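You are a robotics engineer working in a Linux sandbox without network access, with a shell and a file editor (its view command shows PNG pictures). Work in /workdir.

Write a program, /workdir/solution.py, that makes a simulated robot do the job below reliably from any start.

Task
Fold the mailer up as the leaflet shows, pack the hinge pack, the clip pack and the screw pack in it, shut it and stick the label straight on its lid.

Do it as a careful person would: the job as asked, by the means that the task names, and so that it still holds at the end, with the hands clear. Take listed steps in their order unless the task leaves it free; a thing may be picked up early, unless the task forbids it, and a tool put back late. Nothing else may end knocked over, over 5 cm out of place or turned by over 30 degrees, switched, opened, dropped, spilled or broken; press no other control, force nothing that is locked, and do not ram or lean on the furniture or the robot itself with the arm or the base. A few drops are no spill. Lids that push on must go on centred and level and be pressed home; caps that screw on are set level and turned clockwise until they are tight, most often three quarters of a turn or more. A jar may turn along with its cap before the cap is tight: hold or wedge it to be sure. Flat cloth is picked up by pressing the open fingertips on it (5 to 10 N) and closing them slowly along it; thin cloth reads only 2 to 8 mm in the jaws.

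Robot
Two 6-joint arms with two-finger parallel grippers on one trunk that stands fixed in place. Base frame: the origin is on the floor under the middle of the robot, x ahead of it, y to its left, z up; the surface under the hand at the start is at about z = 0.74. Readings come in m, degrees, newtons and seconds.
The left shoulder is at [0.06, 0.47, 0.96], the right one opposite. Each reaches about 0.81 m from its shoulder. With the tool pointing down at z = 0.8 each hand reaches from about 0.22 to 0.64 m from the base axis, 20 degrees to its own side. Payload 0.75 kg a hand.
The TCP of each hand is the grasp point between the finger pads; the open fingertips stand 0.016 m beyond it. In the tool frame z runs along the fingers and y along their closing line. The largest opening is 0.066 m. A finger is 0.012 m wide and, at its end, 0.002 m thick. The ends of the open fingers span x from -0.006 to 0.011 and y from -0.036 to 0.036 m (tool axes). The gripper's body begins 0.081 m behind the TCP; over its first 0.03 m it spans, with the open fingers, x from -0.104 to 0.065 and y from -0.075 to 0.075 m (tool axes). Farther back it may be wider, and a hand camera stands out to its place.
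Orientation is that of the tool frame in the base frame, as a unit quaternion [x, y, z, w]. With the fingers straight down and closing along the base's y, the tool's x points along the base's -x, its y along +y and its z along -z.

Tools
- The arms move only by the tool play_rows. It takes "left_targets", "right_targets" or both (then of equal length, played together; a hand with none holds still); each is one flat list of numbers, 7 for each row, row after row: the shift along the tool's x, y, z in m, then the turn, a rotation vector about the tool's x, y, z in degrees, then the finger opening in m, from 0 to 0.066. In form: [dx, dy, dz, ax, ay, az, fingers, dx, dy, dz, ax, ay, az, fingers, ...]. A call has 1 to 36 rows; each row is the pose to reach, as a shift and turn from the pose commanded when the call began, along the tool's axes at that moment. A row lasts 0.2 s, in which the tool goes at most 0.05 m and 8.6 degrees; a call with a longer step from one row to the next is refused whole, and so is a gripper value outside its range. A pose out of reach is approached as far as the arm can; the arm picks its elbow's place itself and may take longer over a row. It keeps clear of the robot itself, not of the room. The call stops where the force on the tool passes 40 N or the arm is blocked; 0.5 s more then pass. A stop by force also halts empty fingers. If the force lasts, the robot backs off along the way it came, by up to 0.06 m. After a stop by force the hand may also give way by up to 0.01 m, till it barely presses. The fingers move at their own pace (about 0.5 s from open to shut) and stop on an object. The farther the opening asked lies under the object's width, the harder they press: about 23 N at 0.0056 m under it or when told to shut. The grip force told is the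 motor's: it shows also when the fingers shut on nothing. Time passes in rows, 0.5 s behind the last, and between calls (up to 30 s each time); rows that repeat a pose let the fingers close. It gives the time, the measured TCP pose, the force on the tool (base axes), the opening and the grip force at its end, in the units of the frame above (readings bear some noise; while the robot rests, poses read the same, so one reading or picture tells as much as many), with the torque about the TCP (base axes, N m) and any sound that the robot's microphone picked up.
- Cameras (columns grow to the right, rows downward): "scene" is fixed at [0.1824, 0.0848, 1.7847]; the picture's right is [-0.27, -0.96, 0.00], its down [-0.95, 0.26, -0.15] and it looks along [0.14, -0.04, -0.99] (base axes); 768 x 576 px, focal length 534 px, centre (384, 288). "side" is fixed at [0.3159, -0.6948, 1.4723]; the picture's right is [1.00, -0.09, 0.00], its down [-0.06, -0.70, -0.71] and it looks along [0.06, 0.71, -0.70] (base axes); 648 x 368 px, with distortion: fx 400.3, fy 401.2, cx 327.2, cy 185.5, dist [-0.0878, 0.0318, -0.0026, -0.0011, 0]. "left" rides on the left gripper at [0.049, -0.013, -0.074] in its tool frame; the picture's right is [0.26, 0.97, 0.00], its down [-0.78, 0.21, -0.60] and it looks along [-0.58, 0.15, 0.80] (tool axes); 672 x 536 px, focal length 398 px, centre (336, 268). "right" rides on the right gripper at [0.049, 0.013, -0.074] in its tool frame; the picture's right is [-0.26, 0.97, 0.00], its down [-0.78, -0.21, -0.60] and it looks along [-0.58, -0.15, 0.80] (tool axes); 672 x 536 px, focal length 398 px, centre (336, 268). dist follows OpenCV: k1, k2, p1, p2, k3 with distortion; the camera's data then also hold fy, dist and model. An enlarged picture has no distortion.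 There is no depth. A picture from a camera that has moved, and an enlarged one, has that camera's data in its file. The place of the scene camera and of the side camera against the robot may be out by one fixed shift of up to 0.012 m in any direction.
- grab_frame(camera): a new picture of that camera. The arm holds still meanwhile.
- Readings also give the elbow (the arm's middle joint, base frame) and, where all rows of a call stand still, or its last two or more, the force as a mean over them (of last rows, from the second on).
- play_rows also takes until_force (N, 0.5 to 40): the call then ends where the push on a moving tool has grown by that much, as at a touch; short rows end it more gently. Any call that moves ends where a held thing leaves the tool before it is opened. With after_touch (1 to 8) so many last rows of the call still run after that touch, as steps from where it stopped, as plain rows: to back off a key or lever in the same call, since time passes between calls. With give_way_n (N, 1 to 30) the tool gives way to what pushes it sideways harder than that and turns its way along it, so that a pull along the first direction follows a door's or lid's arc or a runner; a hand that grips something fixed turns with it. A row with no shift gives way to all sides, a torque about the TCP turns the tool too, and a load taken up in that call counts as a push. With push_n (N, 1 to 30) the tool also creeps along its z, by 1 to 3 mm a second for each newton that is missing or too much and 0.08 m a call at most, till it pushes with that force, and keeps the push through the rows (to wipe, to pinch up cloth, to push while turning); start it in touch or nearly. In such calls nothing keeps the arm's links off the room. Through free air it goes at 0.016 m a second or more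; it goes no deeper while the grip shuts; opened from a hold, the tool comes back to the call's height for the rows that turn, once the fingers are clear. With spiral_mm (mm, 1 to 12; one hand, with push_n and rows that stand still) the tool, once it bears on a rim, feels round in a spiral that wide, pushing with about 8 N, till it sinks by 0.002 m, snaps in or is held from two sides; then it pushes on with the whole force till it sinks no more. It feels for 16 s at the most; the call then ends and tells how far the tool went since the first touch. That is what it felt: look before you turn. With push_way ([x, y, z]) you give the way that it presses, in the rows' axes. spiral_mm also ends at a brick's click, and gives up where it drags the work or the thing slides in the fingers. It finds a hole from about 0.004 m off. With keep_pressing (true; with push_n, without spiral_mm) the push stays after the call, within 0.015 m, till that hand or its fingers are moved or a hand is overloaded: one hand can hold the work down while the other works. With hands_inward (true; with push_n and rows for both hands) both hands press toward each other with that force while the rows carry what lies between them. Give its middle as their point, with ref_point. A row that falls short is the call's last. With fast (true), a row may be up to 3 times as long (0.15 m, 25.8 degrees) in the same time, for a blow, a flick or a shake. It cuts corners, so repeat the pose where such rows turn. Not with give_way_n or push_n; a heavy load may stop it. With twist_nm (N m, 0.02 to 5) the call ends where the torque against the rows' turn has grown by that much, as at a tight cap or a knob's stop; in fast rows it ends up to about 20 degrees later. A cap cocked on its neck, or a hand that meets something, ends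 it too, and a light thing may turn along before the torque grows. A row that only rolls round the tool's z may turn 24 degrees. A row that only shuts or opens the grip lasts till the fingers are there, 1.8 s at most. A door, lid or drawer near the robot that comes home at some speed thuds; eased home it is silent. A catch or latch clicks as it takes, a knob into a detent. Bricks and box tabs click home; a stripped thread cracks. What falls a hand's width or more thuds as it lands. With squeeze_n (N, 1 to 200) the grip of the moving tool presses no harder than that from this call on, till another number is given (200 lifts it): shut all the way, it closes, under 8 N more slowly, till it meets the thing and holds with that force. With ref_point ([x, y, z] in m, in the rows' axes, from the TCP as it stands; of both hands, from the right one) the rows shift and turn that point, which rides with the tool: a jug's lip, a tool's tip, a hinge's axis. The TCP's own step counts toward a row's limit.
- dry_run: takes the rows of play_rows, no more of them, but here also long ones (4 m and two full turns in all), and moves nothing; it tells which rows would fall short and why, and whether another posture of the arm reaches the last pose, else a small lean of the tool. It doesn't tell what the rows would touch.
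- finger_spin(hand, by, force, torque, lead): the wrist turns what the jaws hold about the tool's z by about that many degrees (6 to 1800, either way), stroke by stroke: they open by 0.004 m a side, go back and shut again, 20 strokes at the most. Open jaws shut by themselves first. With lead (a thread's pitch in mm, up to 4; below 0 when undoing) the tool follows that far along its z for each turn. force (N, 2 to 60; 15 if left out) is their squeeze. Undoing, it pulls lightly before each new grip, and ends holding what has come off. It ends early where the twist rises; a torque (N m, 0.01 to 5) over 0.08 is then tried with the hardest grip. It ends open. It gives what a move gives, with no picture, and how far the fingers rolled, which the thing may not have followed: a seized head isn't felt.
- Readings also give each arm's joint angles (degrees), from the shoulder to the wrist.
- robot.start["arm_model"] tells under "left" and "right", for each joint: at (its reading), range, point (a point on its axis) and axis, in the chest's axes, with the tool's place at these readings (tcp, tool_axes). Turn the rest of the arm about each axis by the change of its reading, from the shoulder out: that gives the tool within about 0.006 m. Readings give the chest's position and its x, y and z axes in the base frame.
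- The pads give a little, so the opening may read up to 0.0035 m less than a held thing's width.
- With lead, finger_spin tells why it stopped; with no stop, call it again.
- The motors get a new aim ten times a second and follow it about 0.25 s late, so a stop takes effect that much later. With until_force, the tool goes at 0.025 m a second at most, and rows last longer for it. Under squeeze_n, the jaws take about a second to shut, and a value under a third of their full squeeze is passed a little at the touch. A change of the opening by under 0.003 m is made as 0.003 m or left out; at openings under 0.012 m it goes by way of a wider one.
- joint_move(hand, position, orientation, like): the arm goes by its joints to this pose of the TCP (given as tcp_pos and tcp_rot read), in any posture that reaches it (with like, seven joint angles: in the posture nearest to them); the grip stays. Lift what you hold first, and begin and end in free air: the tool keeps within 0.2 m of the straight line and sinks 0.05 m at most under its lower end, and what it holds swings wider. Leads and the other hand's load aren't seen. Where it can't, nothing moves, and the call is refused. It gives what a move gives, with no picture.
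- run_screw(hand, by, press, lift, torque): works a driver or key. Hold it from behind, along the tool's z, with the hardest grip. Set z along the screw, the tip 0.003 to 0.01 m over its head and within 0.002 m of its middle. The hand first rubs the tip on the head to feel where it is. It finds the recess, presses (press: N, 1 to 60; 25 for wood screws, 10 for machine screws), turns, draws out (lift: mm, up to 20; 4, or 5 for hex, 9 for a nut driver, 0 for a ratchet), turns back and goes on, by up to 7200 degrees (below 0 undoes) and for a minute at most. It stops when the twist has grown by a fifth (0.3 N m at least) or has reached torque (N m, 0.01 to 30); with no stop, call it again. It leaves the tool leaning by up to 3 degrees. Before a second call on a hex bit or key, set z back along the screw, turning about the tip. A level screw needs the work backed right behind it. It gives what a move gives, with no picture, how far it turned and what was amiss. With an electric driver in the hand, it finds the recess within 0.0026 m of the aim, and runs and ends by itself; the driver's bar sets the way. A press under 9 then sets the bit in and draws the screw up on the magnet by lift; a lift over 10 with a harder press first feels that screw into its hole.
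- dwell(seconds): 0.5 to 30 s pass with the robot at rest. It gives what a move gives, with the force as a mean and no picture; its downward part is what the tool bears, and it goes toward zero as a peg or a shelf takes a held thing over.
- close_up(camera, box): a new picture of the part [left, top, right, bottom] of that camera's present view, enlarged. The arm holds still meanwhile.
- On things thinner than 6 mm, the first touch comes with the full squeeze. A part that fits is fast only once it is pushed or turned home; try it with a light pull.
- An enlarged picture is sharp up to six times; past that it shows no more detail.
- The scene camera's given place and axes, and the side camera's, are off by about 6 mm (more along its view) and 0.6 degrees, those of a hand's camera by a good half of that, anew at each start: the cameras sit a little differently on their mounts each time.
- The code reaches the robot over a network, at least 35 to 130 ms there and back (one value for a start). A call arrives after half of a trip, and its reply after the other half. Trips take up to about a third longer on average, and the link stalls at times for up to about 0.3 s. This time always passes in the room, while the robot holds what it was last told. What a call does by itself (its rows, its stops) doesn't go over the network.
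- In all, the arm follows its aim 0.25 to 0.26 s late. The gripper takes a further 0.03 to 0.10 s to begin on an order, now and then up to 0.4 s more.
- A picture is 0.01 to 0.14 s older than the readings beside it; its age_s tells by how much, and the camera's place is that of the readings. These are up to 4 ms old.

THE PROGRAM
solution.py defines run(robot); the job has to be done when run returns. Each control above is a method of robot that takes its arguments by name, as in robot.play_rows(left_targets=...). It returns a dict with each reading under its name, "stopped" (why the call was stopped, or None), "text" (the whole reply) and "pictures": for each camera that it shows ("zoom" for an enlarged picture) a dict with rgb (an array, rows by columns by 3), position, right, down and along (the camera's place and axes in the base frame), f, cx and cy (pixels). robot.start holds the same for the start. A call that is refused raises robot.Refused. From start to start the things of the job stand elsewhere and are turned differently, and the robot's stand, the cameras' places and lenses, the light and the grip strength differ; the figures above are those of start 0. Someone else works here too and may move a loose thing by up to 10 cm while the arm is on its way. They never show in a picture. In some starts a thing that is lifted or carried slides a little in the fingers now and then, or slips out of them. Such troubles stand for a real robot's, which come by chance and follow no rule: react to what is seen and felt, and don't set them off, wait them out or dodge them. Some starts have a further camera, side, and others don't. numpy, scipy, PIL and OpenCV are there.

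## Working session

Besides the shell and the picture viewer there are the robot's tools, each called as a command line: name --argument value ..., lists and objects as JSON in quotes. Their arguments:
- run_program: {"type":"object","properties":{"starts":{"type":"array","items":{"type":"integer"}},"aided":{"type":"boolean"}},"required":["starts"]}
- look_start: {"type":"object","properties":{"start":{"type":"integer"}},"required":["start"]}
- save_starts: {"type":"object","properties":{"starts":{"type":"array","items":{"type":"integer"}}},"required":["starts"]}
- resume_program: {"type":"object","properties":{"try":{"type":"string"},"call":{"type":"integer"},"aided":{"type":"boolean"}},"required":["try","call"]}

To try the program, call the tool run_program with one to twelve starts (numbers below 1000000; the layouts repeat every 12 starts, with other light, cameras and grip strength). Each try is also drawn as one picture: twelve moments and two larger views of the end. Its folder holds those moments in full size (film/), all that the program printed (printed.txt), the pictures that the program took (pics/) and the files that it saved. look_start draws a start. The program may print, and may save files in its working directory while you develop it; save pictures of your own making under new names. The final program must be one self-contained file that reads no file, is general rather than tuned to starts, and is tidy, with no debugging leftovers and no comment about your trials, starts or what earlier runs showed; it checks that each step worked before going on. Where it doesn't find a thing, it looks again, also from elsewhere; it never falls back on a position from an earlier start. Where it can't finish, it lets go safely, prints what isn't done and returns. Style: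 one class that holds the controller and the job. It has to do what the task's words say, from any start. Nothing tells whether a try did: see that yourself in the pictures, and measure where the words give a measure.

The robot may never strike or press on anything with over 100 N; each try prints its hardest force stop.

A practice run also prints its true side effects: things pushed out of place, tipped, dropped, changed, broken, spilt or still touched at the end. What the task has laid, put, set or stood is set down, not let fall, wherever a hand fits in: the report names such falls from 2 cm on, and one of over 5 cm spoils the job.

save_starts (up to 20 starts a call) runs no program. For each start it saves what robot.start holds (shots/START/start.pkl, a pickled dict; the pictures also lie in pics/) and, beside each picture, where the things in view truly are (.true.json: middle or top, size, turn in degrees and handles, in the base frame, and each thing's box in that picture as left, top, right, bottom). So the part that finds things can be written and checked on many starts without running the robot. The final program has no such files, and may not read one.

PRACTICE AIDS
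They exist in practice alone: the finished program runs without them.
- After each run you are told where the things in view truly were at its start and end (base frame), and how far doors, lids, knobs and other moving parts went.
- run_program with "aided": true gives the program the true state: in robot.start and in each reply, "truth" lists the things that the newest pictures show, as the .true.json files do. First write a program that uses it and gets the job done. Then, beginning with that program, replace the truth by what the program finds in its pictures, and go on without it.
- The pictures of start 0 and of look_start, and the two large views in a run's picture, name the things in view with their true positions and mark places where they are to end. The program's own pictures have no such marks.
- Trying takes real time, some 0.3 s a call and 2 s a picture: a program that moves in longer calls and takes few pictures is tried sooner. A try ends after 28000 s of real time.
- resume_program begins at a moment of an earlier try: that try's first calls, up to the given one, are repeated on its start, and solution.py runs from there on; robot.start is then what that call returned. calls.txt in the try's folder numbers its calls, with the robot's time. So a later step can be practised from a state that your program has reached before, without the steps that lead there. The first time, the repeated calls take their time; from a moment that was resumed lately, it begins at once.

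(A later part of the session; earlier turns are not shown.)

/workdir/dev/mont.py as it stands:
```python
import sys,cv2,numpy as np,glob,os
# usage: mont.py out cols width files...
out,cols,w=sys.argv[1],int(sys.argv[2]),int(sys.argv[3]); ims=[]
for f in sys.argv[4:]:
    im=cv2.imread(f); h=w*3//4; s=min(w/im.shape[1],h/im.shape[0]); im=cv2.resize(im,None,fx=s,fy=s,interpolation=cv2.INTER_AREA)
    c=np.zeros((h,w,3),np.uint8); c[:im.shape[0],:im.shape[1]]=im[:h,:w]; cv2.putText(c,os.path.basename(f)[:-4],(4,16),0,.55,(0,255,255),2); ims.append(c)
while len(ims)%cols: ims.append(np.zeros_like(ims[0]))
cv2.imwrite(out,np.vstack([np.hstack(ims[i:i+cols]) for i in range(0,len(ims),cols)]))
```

```bash
cd /workdir && cat src/b_ctl.py src/c_cal.py
```

```text
class Job:
    # ------------------------------------------------------------------ the arms
    def __init__(self, robot):
        self.robot, self.now = robot, robot.start
        self.table = TABLE
        self.origin, self.yaw = A([350, 0, TABLE]), -90.0       # the mailer's frame
        self.zero = {h: np.zeros(6) for h in HANDS}             # true less read joint angles
        self.mount = {h: np.zeros(6) for h in HANDS}            # true less told place of a hand camera
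        self.scene_fix = np.zeros(6)
        self.shift = {h: np.zeros(3) for h in HANDS}            # true less told place of a shoulder
        self.wrist = {h: np.zeros(6) for h in HANDS}            # true less told seat of the fingers
        self.folds = {}                                         # the angle of each crease
        self.grip = {h: 66.0 for h in HANDS}
        self.sent, self.goal, self.way, self.trim, self.push = {}, {}, {}, {}, {}
        self.adrift = set()                                     # hands whose command is not exactly known
        for h in HANDS:
            self.rest(h)
        self.scene = View(robot.start["pictures"]["scene"])

    def call(self, name, **arguments):
        reply = getattr(self.robot, name)(**arguments)
        if "left_tcp_pos" in reply:
            self.now = reply
        return reply

    def reading(self, h):
        tool = Rotation.from_quat(self.now[h + "_tcp_rot"]).as_matrix()
        return 1000 * A(self.now[h + "_tcp_pos"]) + tool @ TIP, tool

    def joints(self, h):
        """The joint angles as read, refined by the finer reading of the tool's pose."""
        coarse = np.delete(A(self.now[h + "_joint angles"], float), 2)
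        fine = inverse(h, *self.reading(h))
        return fine if fine is not None and abs(fine - coarse).max() < 1 else coarse

    def opening(self, h):
        return 1000 * self.now[h + "_opening"]

    def rest(self, h):
        """Takes the arm's present pose as its command, as the robot does after a stop."""
        self.sent[h], self.goal[h] = self.reading(h), self.joints(h)
        self.way[h], self.trim[h], self.push[h] = np.zeros(6), np.zeros(6), np.zeros(3)
        self.adrift.add(h)

    def anchor(self, h):
        """Rows are relative; in free air, this gives the hand the command that it is thought to have."""
        place, tool = self.sent[h]
        self.call("joint_move", hand=h, position=((place - tool @ TIP) / 1000).tolist(),
                  orientation=Rotation.from_matrix(tool).as_quat().tolist(), like=np.insert(self.goal[h], 2, 0).tolist())
        self.adrift.discard(h)

    def world(self, place):
        return self.origin + A(place, float) @ turn("z", self.yaw).T

    def local(self, place):
        return (A(place, float) - self.origin) @ turn("z", self.yaw)

    def true_pose(self, h, q):
        place, tool = forward(h, q + self.zero[h])
        return place + self.shift[h] + tool @ self.wrist[h][:3], tool @ rotation(self.wrist[h][3:])

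    def pose_at(self, h, q):
        place, tool = self.true_pose(h, q)
        return self.local(place), turn("z", -self.yaw) @ tool

    def pose(self, h):
        """Where the fingertips truly are, in the mailer's frame."""
        return self.pose_at(h, self.joints(h))

    def aim(self, h):
        return self.pose_at(h, self.goal[h])

    def lag(self, h):
        return self.pose(h)[0] - self.aim(h)[0]

    def solve(self, h, place, tool):
        tool = turn("z", self.yaw) @ tool @ rotation(-self.wrist[h][3:])
        q = inverse(h, self.world(place) - self.shift[h] - tool @ self.wrist[h][:3], tool)
        return None if q is None else q - self.zero[h]

    def easy(self, h, place, tool):
        """Whether a pose lies well within reach, with the wrist bent enough to be steered."""
        q = self.solve(h, place, tool)
        return q is not None and q[2] > 34 and q[4] > 24

    def path(self, h, stops, step=30, swing=6.5):
        """Rows (joints, opening, push) through stops of (place, tool axes, opening, push); None keeps one."""
        rows = []
        last = [*self.aim(h), self.grip[h], self.push[h]]
        for stop in stops:
            stop = list(stop) + [None] * 4
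            new = [a if b is None else A(b, float) for a, b in zip(last, stop)]
            spin = rotvec(last[1].T @ new[1])
            n = int(np.ceil(max(1, norm(new[0] - last[0]) / step, norm(spin) / swing, norm(new[3] - last[3]) / 4) - 1e-3))
            for u in np.arange(1, n + 1) / n:
                place = last[0] + u * (new[0] - last[0])
                q = self.solve(h, place, last[1] @ rotation(u * spin))
                if q is None:
                    raise Trouble(f"the {h} hand cannot reach {np.round(self.world(place))}")
                rows.append((q, float(new[2]), last[3] + u * (new[3] - last[3])))
            last = new
        return rows

    def sweep(self, h, place, tool, grip=None):
        """Rows that take the arm by its joints to a pose, for moves through free air."""
        q0, q1 = self.goal[h], self.solve(h, place, tool)
        if q1 is None:
            raise Trouble(f"the {h} hand cannot reach {np.round(self.world(place))}")
        u = np.linspace(0, 1, 21)
        places, tools = zip(*(forward(h, q0 + k * (q1 - q0)) for k in u))
        pace = max(norm(np.diff(places, axis=0)).max() / 75,
                   max(norm(rotvec(a.T @ b)) for a, b in zip(tools, tools[1:])) / 18)
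        n = int(np.ceil(20 * pace)) + 1
        u = np.r_[0.5, np.arange(1.5, n - 1), n - 1] / (n - 1) if n > 1 else [1]
        return [(q0 + k * (q1 - q0), self.grip[h] if grip is None else grip, np.zeros(3)) for k in u]

    def play(self, plans, ways=None, **options):
        """Plays rows for one hand or both, with each joint's sag and friction made up for."""
        count = max(map(len, plans.values()))
        for first in range(0, count, 36):
            targets = {}
            for h, plan in plans.items():
                origin, axes = self.sent[h]
                origin, targets[h + "_targets"] = origin - axes @ TIP, []
                for k in range(first, min(first + 36, count)):
                    q, self.grip[h], self.push[h] = plan[min(k, len(plan) - 1)]
                    self.way[h] = ways[h] if ways else np.clip(self.way[h] + (q - self.goal[h]) / 0.1, -1, 1)
                    self.goal[h] = q
                    sag, band = yielding(h, q, turn("z", self.yaw) @ self.push[h])
                    place, tool = self.sent[h] = forward(h, q - sag + band * self.way[h] + self.trim[h])
                    shift = (place - tool @ TIP - origin) @ axes / 1000
                    targets[h + "_targets"] += [*map(float, shift), *map(float, rotvec(axes.T @ tool)),
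                                                float(np.clip(self.grip[h] / 1000, 0, 0.066))]
            reply = self.call("play_rows", **targets, **options)
            if reply["stopped"] or "out of reach" in reply["text"] or max(norm(self.lag(h)) for h in plans) > 35:
                for h in HANDS if reply["stopped"] else plans:
                    self.rest(h)
                raise Trouble(reply["stopped"] or "a hand fell short of its way")

    def go(self, h, *stops, step=30, swing=6.5, **options):
        self.play({h: self.path(h, stops, step, swing)}, **options)

    def fly(self, **poses):
        """Takes hands through free air to (place, tool axes[, opening])."""
        for h in poses:
            self.trim[h] = np.zeros(6)
        self.play({h: self.sweep(h, *pose) for h, pose in poses.items()}, fast=True)
        for h in self.adrift & set(poses):
            self.anchor(h)

    def settle(self, *hands, within=0.8, tries=4):
        """Trims the command of hands in free air till they stand where they should."""
        for _ in range(tries):
            plans, ways = {}, {}
            for h in (h for h in hands if norm(self.lag(h)) > within):
                error = self.goal[h] - self.joints(h)
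                error *= abs(error) > [0.04, 0.04, 0.05, 0.1, 0.1, 0.3]
                back = (error != 0) & (error * self.way[h] <= 0)
                self.trim[h] = self.trim[h] + np.clip(np.where(back, 0.5, 1) * error, -1, 1)
                plans[h], ways[h] = [(self.goal[h], self.grip[h], self.push[h])], np.where(back, np.sign(error), self.way[h])
            if not plans:
                break
            self.play(plans, ways)

    def park(self, *hands):
        """Takes hands up and aside, out of the scene camera's way."""
        self.fly(**{h: (self.local([300, -400 * SIDE[h], self.table + 230]),
                        pointing(55 * SIDE[h] - self.yaw, 75)) for h in hands})

    # ------------------------------------------------------------------ cameras and calibration
    def scene_view(self, middle=None, width=None):
        """A picture of the scene camera; with a middle (base frame), enlarged to that width there."""
        if middle is None:
            view = View(self.call("grab_frame", camera="scene")["pictures"]["scene"])
        else:
            size = A(self.scene.rgb.shape[1::-1])
            half = size / 2 * min(1, width * self.scene.f / norm(middle - self.scene.place) / size[0])
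            at = np.clip(self.scene.pixel(middle), half, size - half)
            box = [int(v) for v in (*(at - half), *(at + half))]
            view = View(self.call("close_up", camera="scene", box=box)["pictures"]["zoom"])
        view.told = view.place, view.axes
        view.place, view.axes = view.place + self.scene_fix[:3], rotation(self.scene_fix[3:]) @ view.axes
        return view

    def hand_view(self, h):
        view = View(self.call("grab_frame", camera=h)["pictures"][h])
        place, tool = self.reading(h)
        view.hand, view.joints = h, self.joints(h)
        view.seat = (view.place - place) @ tool, tool.T @ view.axes
        return self.seat(view)

    def seat(self, view, own=False):
        """Puts a hand camera where it truly is, in the base frame or in that of its own fingertips."""
        place, tool = (np.zeros(3), np.eye(3)) if own else self.true_pose(view.hand, view.joints)
        mount = self.mount[view.hand]
        view.place, view.axes = place + tool @ (view.seat[0] + mount[:3]), tool @ rotation(mount[3:]) @ view.seat[1]
        return view

    def plan_view(self, view, height, pitch=3.0):
        """The picture as a map of a level plane; gives it with the base coordinates of its pixels."""
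        grid = np.stack([*np.meshgrid(np.arange(100, 800, pitch), np.arange(-600, 650, pitch), indexing="ij")], -1)
        at = view.pixel(np.dstack([grid, np.full(grid.shape[:2], height)])).astype(np.float32) - 0.5
        return cv2.remap(view.soft, at[..., 0], at[..., 1], cv2.INTER_LINEAR), grid

    @staticmethod
    def cardness(rgb):
        """From 0 to 1: how much a colour looks like brown card."""
        r, g, b = np.moveaxis(rgb, -1, 0)
        warmth, hue = (r - b) / (r + b + 10), (g - b) / (np.maximum(r - b, 0) + 3)
        return np.clip((warmth - 0.07) / 0.08, 0, 1) * (warmth < 0.62) * (hue > 0.25) * (hue < 1.0)

    def seek_blank(self):
        """Finds the flat blank anywhere on the table; gives its frame as (x, y, yaw)."""
        colours, grid = self.plan_view(self.scene_view(), self.table + 3, 4.0)
        card = cv2.copyMakeBorder(self.cardness(colours).astype(np.float32) - 0.5, *[72] * 4, cv2.BORDER_CONSTANT, value=-0.5)
        best = (-1,)
        for yaw in range(0, 360, 3):
            shape = np.zeros((145, 145), np.uint8)
            corners = (OUTLINE @ turn("z", yaw)[:2, :2].T / 4 + 72)[:, ::-1]
            cv2.fillPoly(shape, [np.round(corners * 16).astype(np.int32)], 1, shift=4)
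            pattern = 2.0 * shape - cv2.dilate(shape, np.ones((9, 9), np.uint8))
            _, score, _, (j, i) = cv2.minMaxLoc(cv2.matchTemplate(card, pattern.astype(np.float32), cv2.TM_CCORR))
            best = max(best, (2 * score / abs(pattern).sum(), *grid[i, j], yaw))
        if best[0] < 0.55:
            raise Trouble("the blank is not to be seen")
        return A(best[1:])

    def blank_marks(self, view, frame, table, reach, hidden=None):
        """Edge points of the flat blank as a picture shows them: which, at what pixel, normal and weight."""
        axes = turn("z", frame[2])
        points, outward = EDGE @ axes.T + [frame[0], frame[1], table], EDGE_OUT @ axes.T
        brown = view.soft[..., 0] - view.soft[..., 2]
        at, normal, fall = view.edges(brown, points, np.cross([0, 0, 1], outward), outward, reach, hidden)
        good = (fall > 0.25 * np.percentile(brown, 85)) & ((points - view.place) @ view.axes[:, 2] > 20)
        good &= ~EDGE_SLOT | (reach <= 8)
        facing = ((view.place - points) * outward).sum(1) / norm(view.place - points) > 0.15
        return good, at[good], normal[good], np.where(facing, 0.3, 1.0)[good]

    @staticmethod
    def blank_misfit(view, frame, table, marks):
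        good, at, normal, weight = marks
        points = EDGE[good] @ turn("z", frame[2]).T + [frame[0], frame[1], table]
        return weight * ((view.pixel(points) - at) * normal).sum(1)

    def find_blank(self):
        """Sets the mailer's frame from the scene camera's view of the flat blank; gives that view."""
        frame = self.seek_blank()
        view = self.scene_view(A([*frame[:2], self.table]) + turn("z", frame[2]) @ [0, 50, 0], 660)
        for reach in (16, 8, 4, 3):
            marks = self.blank_marks(view, frame, self.table, reach)
            frame = least_squares(lambda x: self.blank_misfit(view, x, self.table, marks), frame,
                                  loss="cauchy", f_scale=reach / 6).x
        self.origin, self.yaw = A([*frame[:2], self.table]), wrap(frame[2])
        return view

    @staticmethod
    def finger_points(opening, back):
        """Corners of both fingers so far behind their ends: [finger, inner or outer, -x or +x side]."""
        half, thick, slope_in, slope_out, slope_low, slope_high = FINGER
        back = A(back, float)[:, None, None, None]
        x = A([-half, half]) + back * A([-slope_low, slope_high])
        y = A([-1, 1])[:, None, None] * (opening / 2 + A([[0], [thick]]) + back * A([[slope_in], [slope_out]]))
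        return np.stack(np.broadcast_arrays(x, y, -back), -1)

    def finger_edges(self, opening):
        """Points, directions and outward ways of the fingers' outline as their own camera sees it."""
        c = self.finger_points(opening, np.r_[0, np.linspace(3, 28, 12)])
        points, along, outward = [], [], []
        for k in (0, 1):
            for line, out in ((c[1:, k, 1, 1], c[1:, k, 1, 1] - c[1:, k, 0, 0]),
                              (c[1:, k, 0, 0], c[1:, k, 0, 0] - c[1:, k, 1, 1]),
                              (np.linspace(*c[0, k, 0], 12)[2:-2], A([[0, 1 - 2 * k, 1.0]] * 8))):
                points += [line]
                along += [np.gradient(line, axis=0)]
                outward += [0.1 * out]
        return map(np.vstack, (points, along, outward))

    def finger_mask(self, view, margin):
        """The part of a hand camera's picture that its open fingers hide."""
        mask = np.zeros(view.rgb.shape[:2], np.uint8)
        self.seat(view, own=True)
        corners = self.finger_points(66, [0, 55])
        for k in (0, 1):
            hull = cv2.convexHull(view.pixel(corners[:, k].reshape(-1, 3)).clip(-9999, 9999).astype(np.int32))
            cv2.fillConvexPoly(mask, hull, 1)
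        self.seat(view)
        return cv2.dilate(mask, np.ones((2 * margin + 1,) * 2, np.uint8))

    def finger_marks(self, views, reach):
        view = self.seat(views[0], own=True)
        dark = -np.mean([v.soft[..., 0] for v in views], 0)
        at, normal, fall = view.edges(dark, *self.finger_edges(66), reach)
        return at, normal * (fall > 8)[:, None]

    def finger_misfit(self, view, marks):
        points = next(self.finger_edges(66))
        return ((self.seat(view, own=True).pixel(points) - marks[0]) * marks[1]).sum(1)

    def survey(self):
        """Pictures of the blank by both hand cameras."""
        views = []
        for h in HANDS:
            for pose in SURVEY:
                place, tool = posed(h, pose[3:], *pose[:3])
                self.fly(**{h: (self.local([*HOME, TABLE] + turn("z", -90) @ place), turn("z", -90 - self.yaw) @ tool, 66)})
                self.call("dwell", seconds=0.5)
                views.append(self.hand_view(h))
            self.park(h)
        return views

    def fit_mount(self, views):
        """Fits a hand camera's place to the outline of its fingers; gives their edge marks."""
        h = views[0].hand

        def misfit(mount):
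            self.mount[h] = mount
            return np.r_[self.finger_misfit(views[0], marks), mount / ARM_SPREAD[15:]]

        for reach in (30, 15, 6, 3):
            marks = self.finger_marks(views, reach)
            self.mount[h] = least_squares(misfit, self.mount[h], loss="cauchy", f_scale=max(1, reach / 6)).x
        return self.finger_marks(views, 3)

    def calibrate(self, views):
        """Fits the errors of the arms, the camera mounts and the blank's frame to the hand cameras' pictures."""
        own = {h: [v for v in views if v.hand == h] for h in HANDS}
        fingers = {h: self.fit_mount(own[h]) for h in HANDS}
        hidden = {h: self.finger_mask(own[h][0], 7) for h in HANDS}
        spread = np.r_[12, 12, 1, 1.5, ARM_SPREAD, ARM_SPREAD]
        prior = np.r_[self.origin[:2], self.yaw, TABLE, np.zeros(42)]
        x = np.concatenate([prior[:4]] + [part[h] for h in HANDS for part in (self.zero, self.shift, self.wrist, self.mount)])

        def adopt(x):
            for h, errors in zip(HANDS, x[4:].reshape(2, -1)):
                self.zero[h], self.shift[h], self.wrist[h], self.mount[h] = np.split(errors, [6, 9, 15])

        def misfits(x):
            adopt(x)
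            return ([3 * self.finger_misfit(own[h][0], fingers[h]) for h in HANDS]
                    + [self.blank_misfit(self.seat(v), x[:3], x[3], m) for v, m in zip(views, marks)])

        for reach in (60, 40, 24, 14, 8, 5, 4):
            adopt(x)
            marks = [self.blank_marks(self.seat(v), x[:3], x[3], reach, hidden[v.hand]) for v in views]
            scale, leeway = max(reach / 5, 1), spread * (1 if reach < 20 else np.r_[[1] * 4, [*[1] * 6, *[0.2] * 9, *[1] * 6] * 2])
            for _ in range(4):
                error = np.concatenate(misfits(x))
                slope = A([(np.concatenate(misfits(x + 0.01 * e)) - error) / 0.01 for e in np.eye(len(x))]).T
                weight = 1 / (1 + (error / scale) ** 2) / (4 * scale) ** 2
                x = x - np.linalg.solve(slope.T * weight @ slope + np.diag(leeway ** -2.0),
                                        slope.T @ (weight * error) + (x - prior) / leeway ** 2)
        self.fit_error = [abs(e) for e in misfits(x)[2:]]
        self.table, self.origin, self.yaw = x[3], x[[0, 1, 3]], wrap(x[2])
        return all(sum((e < 2).sum() for e, v in zip(self.fit_error, views) if v.hand == h) > 400 for h in HANDS)

    def fix_scene(self, view):
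        """Shifts and turns the scene camera so that it sees the blank where the hands do."""
        frame, (place, axes), x = [*self.origin[:2], self.yaw], view.told, self.scene_fix

        def misfit(x):
            view.place, view.axes = place + x[:3], rotation(x[3:]) @ axes
            return np.r_[self.blank_misfit(view, frame, self.table, marks), 4 * x / [8, 8, 9, 0.5, 0.5, 0.5]]

        for reach in (45, 20, 8, 4, 3):
            marks = self.blank_marks(view, frame, self.table, reach)
            x = least_squares(misfit, x, loss="soft_l1", f_scale=max(1, reach / 6)).x
            misfit(x)
        self.scene_fix = x
```

```bash
cd /workdir && cat src/c_see.py src/d_place.py
```

```text
    # ------------------------------------------------------------------ seeing the folded mailer
    def sketch(self, view, state):
        """The mailer as a view from above would show it: 1 on its faces and 2 on cut edges that face up."""
        image, frame = np.zeros(view.rgb.shape[:2], np.uint8), turn("z", state["yaw"])
        origin, parts = A([state["x"], state["y"], self.table]), []
        width = 3 * view.f / norm(origin - view.place)
        for key, (axes, shift, shape) in panels(state).items():
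            axes, shift = frame @ axes, origin + frame @ shift
            face = shape @ axes[:, :2].T + shift
            cuts = CUTS[key] @ axes.T + shift
            along = cuts[:, 1] - cuts[:, 0]
            upward = np.cross(along, axes[:, 2]) / norm(along)[:, None]
            upward *= np.sign(((cuts[:, 0] - face.mean(0)) * upward).sum(1))[:, None]
            parts.append((face[:, 2].max(), [face, face + 3 * axes[:, 2]], cuts[upward[:, 2] > 0.6]))
        for _, faces, cuts in sorted(parts, key=lambda part: part[0]):
            corners = np.round(16 * view.pixel(A(faces)) - 8).astype(np.int32)
            for face in corners:
                cv2.fillPoly(image, [face], 1, shift=4)
            cv2.polylines(image, np.round(16 * view.pixel(cuts) - 8).astype(np.int32), False, 2, max(1, int(width - 1)), shift=4)
        return image

    def evidence(self, view):
        """Per pixel, what speaks for a face of the card and what for a cut edge."""
        card = self.cardness(view.soft) - 0.5
        red = cv2.GaussianBlur(view.soft[..., 0], (0, 0), 0.7)
        size = 2 * int(4 * view.f / norm(self.origin - view.place)) + 1
        lit = cv2.morphologyEx(red, cv2.MORPH_CLOSE, cv2.getStructuringElement(cv2.MORPH_ELLIPSE, (size, size)))
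        dark = np.minimum(1 - red / (lit + 1), 0.4)
        return card, np.maximum(card, 0) + 8 * (dark - 0.05)

    def fit(self, view, doubtful=()):
        """Fits the mailer's frame and creases to a view; the doubtful creases may be at any angle."""
        face, cut = self.evidence(view)
        area = (norm(self.origin - view.place) / view.f) ** 2
        expected = {**dict.fromkeys(list(PANELS)[1:], 0.0), **self.folds}
        state = {**expected, "x": self.origin[0], "y": self.origin[1], "yaw": self.yaw}

        def score(state):
            image = self.sketch(view, state)
            strain = sum((0.1 if key in doubtful else 2.5) * abs(state[key] - angle) for key, angle in expected.items())
            return area * (face[image == 1].sum() + cut[image == 2].sum()) - strain

        best = score(state)
        for step in (8, 4, 4, 2, 2, 1, 1, 0.5):
            for key in ["x", "y", "yaw", *expected]:
                size = step / 2 if key == "yaw" else step if key in ("x", "y", "back", "lid") else 2 * step
                if key in doubtful and step >= 4:
                    values = np.arange(0, 125, 4.0)
                else:
                    values = state[key] + A([-size, size])
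                for value in values:
                    if key not in expected or value >= -3:
                        trial = {**state, key: value}
                        best, state = max((best, state), (score(trial), trial), key=lambda pair: pair[0])
        image = self.sketch(view, state)
        self.origin, self.yaw = A([state.pop("x"), state.pop("y"), self.table]), state.pop("yaw")
        self.folds = state
        return face[image == 1].mean() + 0.5

    def look(self, *doubtful):
        """Takes the hands away and measures the mailer anew."""
        self.park(*HANDS)
        view = self.scene_view(self.world([0, 40, 30]), 600)
        self.fit(view, doubtful)
        return view

    # ------------------------------------------------------------------ placing the blank
    def press(self, force=14, **poses):
        """Comes down on (place, tool axes[, opening]) and keeps pressing there."""
        self.fly(**{h: (p[0] + [0, 0, 30], p[1], p[2] if len(p) > 2 else 0) for h, p in poses.items()})
        self.play({h: self.path(h, [(p[0] + [0, 0, 8],)], 13) for h, p in poses.items()})
        self.settle(*poses)
        self.play({h: self.path(h, [(p[0],), (None, None, None, [0, 0, -force])]) for h, p in poses.items()})
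        for _ in range(5):
            sunk = {h: self.lag(h)[2] for h in poses if self.lag(h)[2] < -2.5}
            if not sunk:
                return
            self.play({h: self.path(h, [(self.aim(h)[0] + [0, 0, depth],)]) for h, depth in sunk.items()})
        raise Trouble("a hand finds nothing to press on")

    def release(self, *hands, up=30):
        """Takes the push off and lifts the hands."""
        self.play({h: self.path(h, [(None, None, None, [0, 0, 0]), (self.aim(h)[0] + [0, 0, up],)], 15) for h in hands})

    def fingertip_for(self, h, track):
        """The steepest tool axes with which a hand can follow these places over the table, or None."""
        if self.world(track)[:, 0].min() < 270:
            return None
        tools = (pointing(55 * SIDE[h] - self.yaw, pitch, 30 * SIDE[h]) for pitch in (85, 72, 60))
        return next((tool for tool in tools if all(self.easy(h, place, tool) for place in track)), None)

    def plan_drag(self):
        """Tracks and tool axes for two fingertips that drag the flat blank a stretch towards its home."""
        middle, rest = A([0, 62, 0.0]), wrap(-90 - self.yaw)
        spots = A([(x, y, 3) for x in range(-200, 201, 20) for y in range(-90, 241, 20)
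                   if cv2.pointPolygonTest(OUTLINE.astype(np.float32), (x, y), True) > 16])
        for most, farthest in ((65, 150), (45, 150), (30, 100), (15, 80), (0, 50)):
            angle = np.clip(rest, -most, most)
            goal = [*HOME, 0] + turn("z", -90) @ middle - [55 * min(1, abs(rest - angle) / 20), 0, -self.table]
            shift = self.local(goal) - middle
            shift *= min(1, farthest / (norm(shift) + 1e-6))
            tracks = np.stack([middle + u * shift + (spots - middle) @ turn("z", u * angle).T for u in np.linspace(0, 1, 5)], 1)
            options = [[(track, tool) for track in tracks for tool in [self.fingertip_for(h, track)] if tool is not None]
                       for h in HANDS]
            pairs = sorted(product(*options), key=lambda pair: (
                abs(norm(pair[0][0][0] - pair[1][0][0]) - 240) + 0.5 * norm(pair[0][0][0] + pair[1][0][0] - 2 * middle)
                + 400 * (pair[0][1][2, 2] + pair[1][1][2, 2])))
            for (left, left_tool), (right, right_tool) in pairs:
                if (self.world(left) - self.world(right))[:, 1].min() > 110 and all(
                        hands_gap((a, left_tool), (b, right_tool)) > 35 for a, b in zip(left, right)):
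                    return {"left": (left, left_tool), "right": (right, right_tool)}
        raise Trouble("the blank is out of reach")

    def drag(self, tracks, force=12):
        """Presses fingertips on the card and slides it along their tracks."""
        self.press(force, **{h: (track[0], tool) for h, (track, tool) in tracks.items()})
        count = int(max(norm(np.diff(track, axis=0)).max() for track, _ in tracks.values()) / 10) + 1
        plans = {}
        for h, (track, _) in tracks.items():
            track = track - track[0] + self.aim(h)[0]
            places = np.vstack([np.linspace(a, b, count + 1)[1:] for a, b in zip(track, track[1:])])
            ways = np.repeat(np.diff(track, axis=0), count, 0)
            pushes = 0.3 * force * ways / (norm(ways)[:, None] + 2) - [0, 0, force]
            plans[h] = self.path(h, [(place, None, None, push) for place, push in zip(places, pushes)])
        self.play(plans)
        self.release(*tracks)

    def bring(self, x, y):
        """Slides the mailer by its floor till it lies square at that place before the robot."""
        shift, angle = self.local([x, y, self.table]), wrap(-90 - self.yaw)
        h = "left" if self.origin[1] + y > 30 else "right"
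        place, tool = posed(h, (15, -12, 3), 150, 84, -120)
        self.drag({h: (A([u * shift + turn("z", u * angle) @ place for u in (0, 0.5, 1)]), tool)})
        self.origin, self.yaw = self.world(shift), -90.0

    def at_home(self):
        return norm(self.origin[:2] - HOME) < 9 and abs(wrap(self.yaw + 90)) < 3

    def get_ready(self):
        """Calibrates hands and cameras on the flat blank and brings it before the robot, lid away."""
        self.park(*HANDS)
        self.find_blank()
        for _ in range(5):
            before, at_home = self.world(OUTLINE @ np.eye(2, 3)), self.at_home()
            views = self.survey()
            view = self.find_blank()
            if norm(self.world(OUTLINE @ np.eye(2, 3)) - before).max() > 3:
                continue
            good = self.calibrate(views)
            self.fix_scene(view)
            if good and at_home:
                return
            for _ in range(10):
                if self.at_home():
                    break
                self.drag(self.plan_drag())
                self.park(*HANDS)
                self.find_blank()
        raise Trouble("the blank could not be placed and measured")
```

```bash
cd /workdir && cat src/e_fold.py src/dev.py dev/e18.py; cat b.sh lr.sh
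```

```text
    # ------------------------------------------------------------------ ways of folding
    def give(self, h, way):
        """How many mm the fingertips yield to each newton along that way."""
        axes, points, tip, _ = chain(h, self.goal[h])
        levers = np.cross(axes, tip - points) @ turn("z", self.yaw) @ way
        return (levers ** 2 / STIFFNESS).sum() / 1000

    def swing(self, h, stops, within=1.5, most=5):
        """Follows stops along a flap's arc, then pushes on along it till the fingertips are at the last one."""
        self.go(h, *stops, step=10)
        way, push, more = unit(stops[-1][0] - stops[-2][0]), self.push[h], 0
        for _ in range(5):
            short = -self.lag(h) @ way
            if abs(short) < within or more >= most:
                break
            more = min(most, more + 0.8 * short / self.give(h, way))
            print('  more', round(short, 1), round(more, 1))
            self.go(h, (None, None, None, push + more * way), (None,))

    def stroke(self, h, panel, keys, angle, push=1):
        """The stop of a stroke at that angle of the panel's crease."""
        keys = A(keys, float)
        x, y, z, azimuth, pitch, roll, opening, force = (np.interp(angle, keys[:, 0], column) for column in keys.T[1:])
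        point, tool = posed(h, (x, y, z), azimuth, pitch, roll)
        axes, shift, _ = panels({**self.folds, panel: angle})[panel]
        across = tool[:, 1] * np.sign(tool[2, 1])
        return axes @ point + shift + opening / 2 * across, tool, opening, push * force * axes[:, 2]

    def fold(self, h, panel, keys, start, end, step=5):
        """Takes a panel from its rest to that angle, holds it while the crease sets and lets it spring back."""
        self.swing(h, [self.stroke(h, panel, keys, a, np.clip((a - start) / 30, 0, 1))
                       for a in np.linspace(start, end, 2 + int((end - start) / step))])
        self.call("dwell", seconds=7)
        self.show('held', h); self.ang()
        rest = SET * end
        self.go(h, *[self.stroke(h, panel, keys, a, max(0, a - rest) / (end - rest))
                     for a in np.arange(end, rest - 15, -8)], step=15)
        self.folds[panel] = rest

    def crank(self, h, edge, tool, radius, angle, force, lift, aside=0):
        """Lifts a flat flap by its edge: the lower pad is pushed against it and takes it along on its arc."""
        across = tool[:, 1] * np.sign(tool[2, 1])
        edge, inward = edge + 33 * across, unit(across * [1, 1, 0])
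        self.fly(**{h: (edge - 9 * inward + 30 * UP, tool, 66)})
        for force in force * A([1, 1.1, 1.2]):
            self.go(h, (edge - 9 * inward + 6 * UP,), step=13)
            self.settle(h, within=1.2)
            self.go(h, (edge - 8 * inward,), (None, None, None, -4 * UP), step=3)
            foot = edge + self.lag(h)[2] * UP
            self.go(h, *[(foot - 8 * (1 - u) * inward, None, None, 3 * u * inward - 1.5 * UP) for u in (0.25, 0.5, 0.75, 1)])
            self.go(h, (None, None, None, 3 * inward - 5 * UP), (None,))
            self.go(h, (None, None, None, force * (inward + aside) - 4 * UP), (None, None, None, force * (inward + aside)))
            met, top, stops = self.lag(h) @ inward, np.radians(angle), []
            if met > 9:
                raise Trouble("the finger missed a flap's edge")
            for a in np.r_[1.5 / radius, np.linspace(3 / radius, top, int(radius * top / 2.5))]:
                radial, along = np.cos(a) * inward - np.sin(a) * UP, np.cos(a) * UP + np.sin(a) * inward
                stops.append((foot + (max(met, 0) + radius) * inward - radius * radial, None, None,
                              force * min(1, 1.75 - 1.5 * a) * (radial + aside) + lift * min(4 * a, 1) * along))
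            self.go(h, *stops)
            slipped = self.lag(h) @ radial > 8
            print('crank', force, (foot - edge)[2].round(1), round(met, 1), self.lag(h), slipped)
            self.go(h, (None, None, None, 0 * UP), (self.aim(h)[0] * UP + (edge - 9 * inward) * [1, 1, 0],), step=15)
            if not slipped:
                return
        raise Trouble("a flap keeps slipping off the finger")

    def back_off(self, h, length=60):
        """Draws a hand back along its fingers."""
        place, tool = self.aim(h)
        self.go(h, (None, None, None, 0 * UP), (place - length * tool[:, 2],))

    # ------------------------------------------------------------------ the walls
    def lift_back(self, attempt):
        """Gets a finger under the left wing and turns lid and back wall up like a page."""
        self.press(22, right=(A([70, 180, 3.0]), pointing(170, 60)))
        self.crank("left", *posed("left", (132.7, 180, 0), 180, 82, 90), 45, 32, 4.5 + attempt, 1.3)
        self.release("right")
        self.press(22, right=(A([25, -22, 6.0]), pointing(90, 55), 66))
        place, tool = self.stroke("left", "back", PAGE, 0)[:2]
        self.go("left", (place + [-30, 0, -2], tool), step=15)
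        self.settle("left")
        self.go("left", (place + [-26, 0, -8.5],), (place + [-3, 0, -8.5], None, None, [0.6, 0, 0]), step=4)
        self.fold("left", "back", PAGE, 0, 88)
        self.back_off("left")
        self.release("right")

    def crease_back(self, angle):
        """Pushes the raised lid over from behind, so that the back wall is left standing."""
        self.press(22, right=(A([202, -10, 6.0]), pointing(180, 84, 180), 66))
        start = self.folds["back"] - 7
        place, tool = self.stroke("left", "back", BACK, start)[:2]
        self.fly(left=(place - 70 * tool[:, 2], tool, 0))
        self.go("left", (place,), step=20)
        self.fold("left", "back", BACK, start, angle)
        self.back_off("left", 70)
        self.release("right")

    def raise_front(self, angle, attempt=0):
        """Lifts the front wall by its edge if it lies flat, and pushes it over so that it is left standing."""
        self.press(22, right=(A([80, 24, 3.0]), pointing(170, 45, 90)))
        self.go("right", (None, None, None, A([-1, -4, -22])))
        if self.folds["front"] < 15:
            self.crank("left", *posed("left", (-33, -109, 0), 90, 82, 90), 55, 48, 7, 2.0, A([0.15, 0, 0]))
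            self.folds["front"] = 22
            self.ang('cranked')
        start = max(24, self.folds["front"] - 7)
        place, tool = self.stroke("left", "front", FRONT, start)[:2]
        self.fly(left=(place + [0, -13, 45], tool, 66))
        self.go("left", (place + [0, -13, 0],), step=15)
        self.settle("left")
        self.go("left", (place,), step=5)
        self.fold("left", "front", FRONT, start, angle)
        self.go("left", (self.aim("left")[0] + [0, -5, 50],))
        self.release("right", up=10)
        self.back_off("right", 80)

    def hold_floor(self, h):
        self.press(20, **{h: posed(h, (38, -14, 3), 150, 84, -120)})

    def fold_ear(self, h, name, angle):
        """Pushes an ear in, low down where its wall gives least."""
        panel, keys = (name, SIDE[h]), EARS[name]
        start = self.folds[panel] - 16
        place, tool = self.stroke(h, panel, keys, start)[:2]
        self.fly(**{h: (place - 80 * tool[:, 2] + 10 * UP, tool, 0)})
        self.go(h, (place,), step=20)
        self.settle(h, within=2)
        self.fold(h, panel, keys, start, angle, step=8)
        self.go(h, (self.aim(h)[0] + [90 * SIDE[h], 0, 60],))

    def side_stops(self, h, keys, finger):
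        """The stops of a stroke across a side's creases; finger is 1 for the lower one and -1 for the upper."""
        stops = []
        for x, z, pitch, opening, push_x, push_z in keys:
            place, tool = posed(h, (x, -17, z), 180, pitch, -90)
            tool = turn("x", 5) @ tool
            stops.append((place + finger * opening / 2 * tool[:, 1] * np.sign(-SIDE[h] * tool[0, 1]), tool, opening,
                          A([SIDE[h] * push_x, 0, push_z])))
        return stops

    def hold_end(self, h):
        """Holds the mailer down at the hand's own end."""
        standing = self.folds["inner", SIDE[h]] > 45
        self.press(18, **{h: posed(h, (94.5, -12, 58.5) if standing else (80, -12, 3), 180, 78, -90)})

    def raise_side(self, h, attempt=0):
        self.crank(h, *posed(h, (212.7, -8, 0), 180, 82, -90), 59, 45, 4 + attempt, 1.1)
        self.snap('cranked')
        stops = self.side_stops(h, RAISE, 1)
        self.go(h, *stops[:2], step=15)
        self.settle(h, within=1.5)
        self.go(h, *stops[2:], step=8)
        self.call("dwell", seconds=5)
        self.snap('raised')
        self.go(h, *[(*stop[:3], 0 * UP) for stop in stops[:-4:-1]], (stops[-5][0] + 35 * UP,), step=15)

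    def roll_side(self, h):
        stops = self.side_stops(h, ROLL, -1)
        self.fly(**{h: stops[0][:3]})
        self.go(h, *stops[1:5], step=10)
        for stop in stops[5:]:
            self.go(h, stop, step=4)
            self.ang()
        self.snap('rolled')
        self.go(h, (None, None, 0), (None,), (None,), squeeze_n=10)
        self.snap('pinched')
        self.go(h, (None, None, 30, 0 * UP), (None,), (self.aim(h)[0] + 60 * UP,))

import pickle, os, time, traceback
np.set_printoptions(precision=2, suppress=True, linewidth=200)
def print(*a):
    with open('log.txt', 'a') as f: f.write(' '.join(map(str, a)) + '\n')
def _enc(o):
    if isinstance(o,View): return {'__view__':{k:v for k,v in vars(o).items() if k!='soft'}}
    if isinstance(o,dict): return {k:_enc(v) for k,v in o.items()}
    if isinstance(o,(list,tuple)): return type(o)(_enc(v) for v in o)
    return o
def _dec(o):
    if isinstance(o,dict):
        if '__view__' in o:
            v=View.__new__(View); v.__dict__.update(o['__view__']); v.soft=cv2.GaussianBlur(v.rgb.astype(np.float32),(0,0),0.7); return v
        return {k:_dec(v) for k,v in o.items()}
    if isinstance(o,(list,tuple)): return type(o)(_dec(v) for v in o)
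    return o
def dump(o,p): pickle.dump(_enc(o),open(p,'wb'))
def undump(p): return _dec(pickle.load(open(p,'rb')))
AB={'left':'L','right':'R','front':'f','back':'b','outer':'o','inner':'i','wall':'w','top':'t','ear':'e'}
class Dev(Job):
    def __init__(s, robot, load=None):
        s.T={}; s.n=0; s.k=0; s.t0=time.time()
        if load:
            s.folds={}; s.__dict__.update(undump(load)); s.robot=robot; s.k=0; s.trace=0; s.t0=time.time()
        else:
            super().__init__(robot); s.cams=dict(robot.start['pictures'])
            for t in robot.start.get('truth') or []: s.T[t['name']]=dict(t,t=0)
    def call(s,name,**a):
        r=super().call(name,**a); s.n+=1
        for t in r.get('truth') or []: s.T[t['name']]=dict(t,t=s.now['t'])
        if r.get('stopped'): print('STOP',s.n,r['stopped'])
        for l in r.get('text','').split('\n'):
            if name not in ('grab_frame','close_up') and l.strip() and not l.startswith(('t:','left_','right_','left joints','right joints','chest','truth','stops so far','stopped in')): print('TEXT',s.n,s.now['t'],l[:200])
        return r
    def play(s,plans,*a,**k):
        for h,p in plans.items():
            Q=A([r[0] for r in p])
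            if abs(Q[:,4]).min()<18 and not k.get('fast'): print('near singular',s.n,h,Q[abs(Q[:,4]).argmin()].round())
        try: super().play(plans,*a,**k)
        finally:
            if getattr(s,'trace',0) and not k.get('fast'):
                print(f"   {s.n} t={s.now['t']:.1f} "+' | '.join(f"{h[0]} p={s.pose(h)[0].round(1)} e={s.lag(h).round(1)} F={s.push[h].round(1)} op={s.opening(h):.0f}" for h in HANDS if h in plans or norm(s.push[h])>0))
    def check(s,name):
        d={k:v for k,v in s.__dict__.items() if k!='robot'}; dump(d,f'ck_{name}.pkl'); print(f'== checkpoint {name} call {s.n} t={s.now["t"]}')
    def show(s,tag,*hs):
        for h in hs:
            p,R=s.pose(h); a,Ra=s.aim(h)
            print(f"{tag} t={s.now['t']} {h[0]} p={np.round(p,1)} err={np.round(p-a,1)} rot={np.round(rotvec(R@Ra.T),1)} op={s.opening(h):.1f}")
    def snap(s,name,cams=('scene',),at=(0,30,30),size=420):
        s.k+=1
        for c in cams:
            if c in HANDS: p=s.call('grab_frame',camera=c)['pictures'][c]
            else:
                C=View(s.cams[c]); P=s.world(at); u,v=C.pixel(P); hh,ww=C.rgb.shape[:2]
                w=min(size*C.f/norm(P-C.place)/2,ww/2,hh/2*4/3); h=w*.75; u=np.clip(u,w,ww-w); v=np.clip(v,h,hh-h)
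                p=s.call('close_up',camera=c,box=[int(u-w),int(v-h),int(u+w),int(v+h)])['pictures']['zoom']
            cv2.imwrite(f's{s.k:02d}_{name}_{c}.png',p['rgb'][:,:,::-1])
        s.state(name)
    def state(s,tag=''):
        o=[]
        for n,t in sorted(s.T.items()):
            if 'now' in t and t['t']>=s.now['t']-.01 and abs(t['now'])>.5: o.append(''.join(AB.get(w,w) for w in n.split()[1:])+f"={t['now']:.0f}")
        m=s.T.get('mailer')
        if m: print('  ##',tag,'box',np.round(s.local(A(m['centre'])*1000)),round(wrap(m['yaw']-s.yaw)),'tilt',m['tilt'],'' if m['t']>=s.now['t']-.01 else '(old)',' '.join(o))
def run(robot):
    try: main(robot)
    except Exception: print(traceback.format_exc())
def lower(place,tool,g):
    y=tool[:,1]*np.sign(tool[2,1]); return A(place,float)+y*(g/2+2)
def _ang(s,tag=''):
    s.call('grab_frame',camera='scene'); s.state(tag)
Dev.ang=_ang
def _angle(s,name):
    s.call('grab_frame',camera='scene'); t=s.T.get('mailer '+name)
    return round(t['now'],1) if t and t['t']>=s.now['t']-.01 else None
Dev.angle=_angle
NAMES={'front':'front wall','back':'back wall','lid':'lid','tuck':'tuck flap'}
for m_,n_ in ((-1,'left'),(1,'right')):
    for k_,t_ in (('front ear','front ear'),('back ear','back ear'),('wing','lid wing'),('outer','outer wall'),('top','wall top'),('inner','inner wall')): NAMES[k_,m_]=n_+' '+t_
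def _true(s): return {k:s.T['mailer '+n]['now'] for k,n in NAMES.items() if 'mailer '+n in s.T and s.T['mailer '+n]['t']>=s.now['t']-.01}
Dev.true=_true
def _keep(s,name,view,doubt=()):
    s.k+=1; cv2.imwrite(f's{s.k:02d}_{name}.png',view.rgb[:,:,::-1])
    dump(dict(doubt=doubt,view=view,T=s.T,true=s.true(),origin=s.origin,yaw=s.yaw,folds=dict(s.folds),table=s.table),f'g{s.k:02d}_{name}.pkl')
Dev.keep=_keep
def load(robot,name='cal',run='024'):
    import glob
    F=[(abs(undump(f)['now']['t']-robot.start['t']),f) for f in glob.glob(f'/workdir/runs/{run}_start*/ck_{name}.pkl')]
    print('load',min(F)); return Dev(robot,load=min(F)[1])
def look(j,name,*doubt):
    j.park(*HANDS); v=j.scene_view(j.world([0,40,30]),600); j.call("grab_frame",camera="scene"); j.keep(name,v,doubt)
    q=j.fit(v,doubt); j.state(name); T=j.true()
    print('     fit',round(q,3),j.origin[:2].round(1),round(j.yaw,1),' '.join(f"{nm(k)}={a:.0f}"+(f"({T[k]:.0f})" if k in T else '') for k,a in j.folds.items() if abs(a)>2 or abs(T.get(k,0))>2))
def nm(k): return k if isinstance(k,str) else k[0].replace(' ear','E')+'LR'[k[1]>0]
def main(robot):
    j=load(robot,'brought','044')
    j.raise_front(142); look(j,'front','front'); j.check('front')
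    j.hold_end('right')
    for n in EARS: j.fold_ear('left',n,152); j.snap(n)
    j.release('right',up=80)
    look(j,'ears',('front ear',-1),('back ear',-1)); j.check('ears')
    j.hold_end('right'); j.trace=1
    j.raise_side('left'); j.snap('rest'); j.check('raised')
    j.roll_side('left'); j.trace=0
    j.release('right',up=80); j.folds.update({(k,-1):90 for k in('outer','top','inner')})
    look(j,'side'); j.check('left')
#!/bin/bash
cd /workdir; cat src/[a-y]_*.py src/dev.py $1 > solution.py; python3 -m py_compile solution.py; date +%T
#!/bin/bash
# last run: print, and montage of snaps.  usage: lr.sh cols width [glob]
cd /workdir; python3 -c "import cv2,numpy;cv2.imwrite(\"tmp/a.png\",numpy.zeros((8,8),\"uint8\"))"; D=$(ls -d runs/* | sort -V | tail -1); date +%T; echo $D
cat $D/log.txt 2>/dev/null | tail -${N:-70}
if [ -n "$1" ] && ls $D/${3:-s[0-9]*.png} >/dev/null 2>&1; then python3 dev/mont.py tmp/a.png $1 $2 $(cd $D; ls ${3:-s[0-9]*.png} | sed "s#^#$D/#"); fi
```

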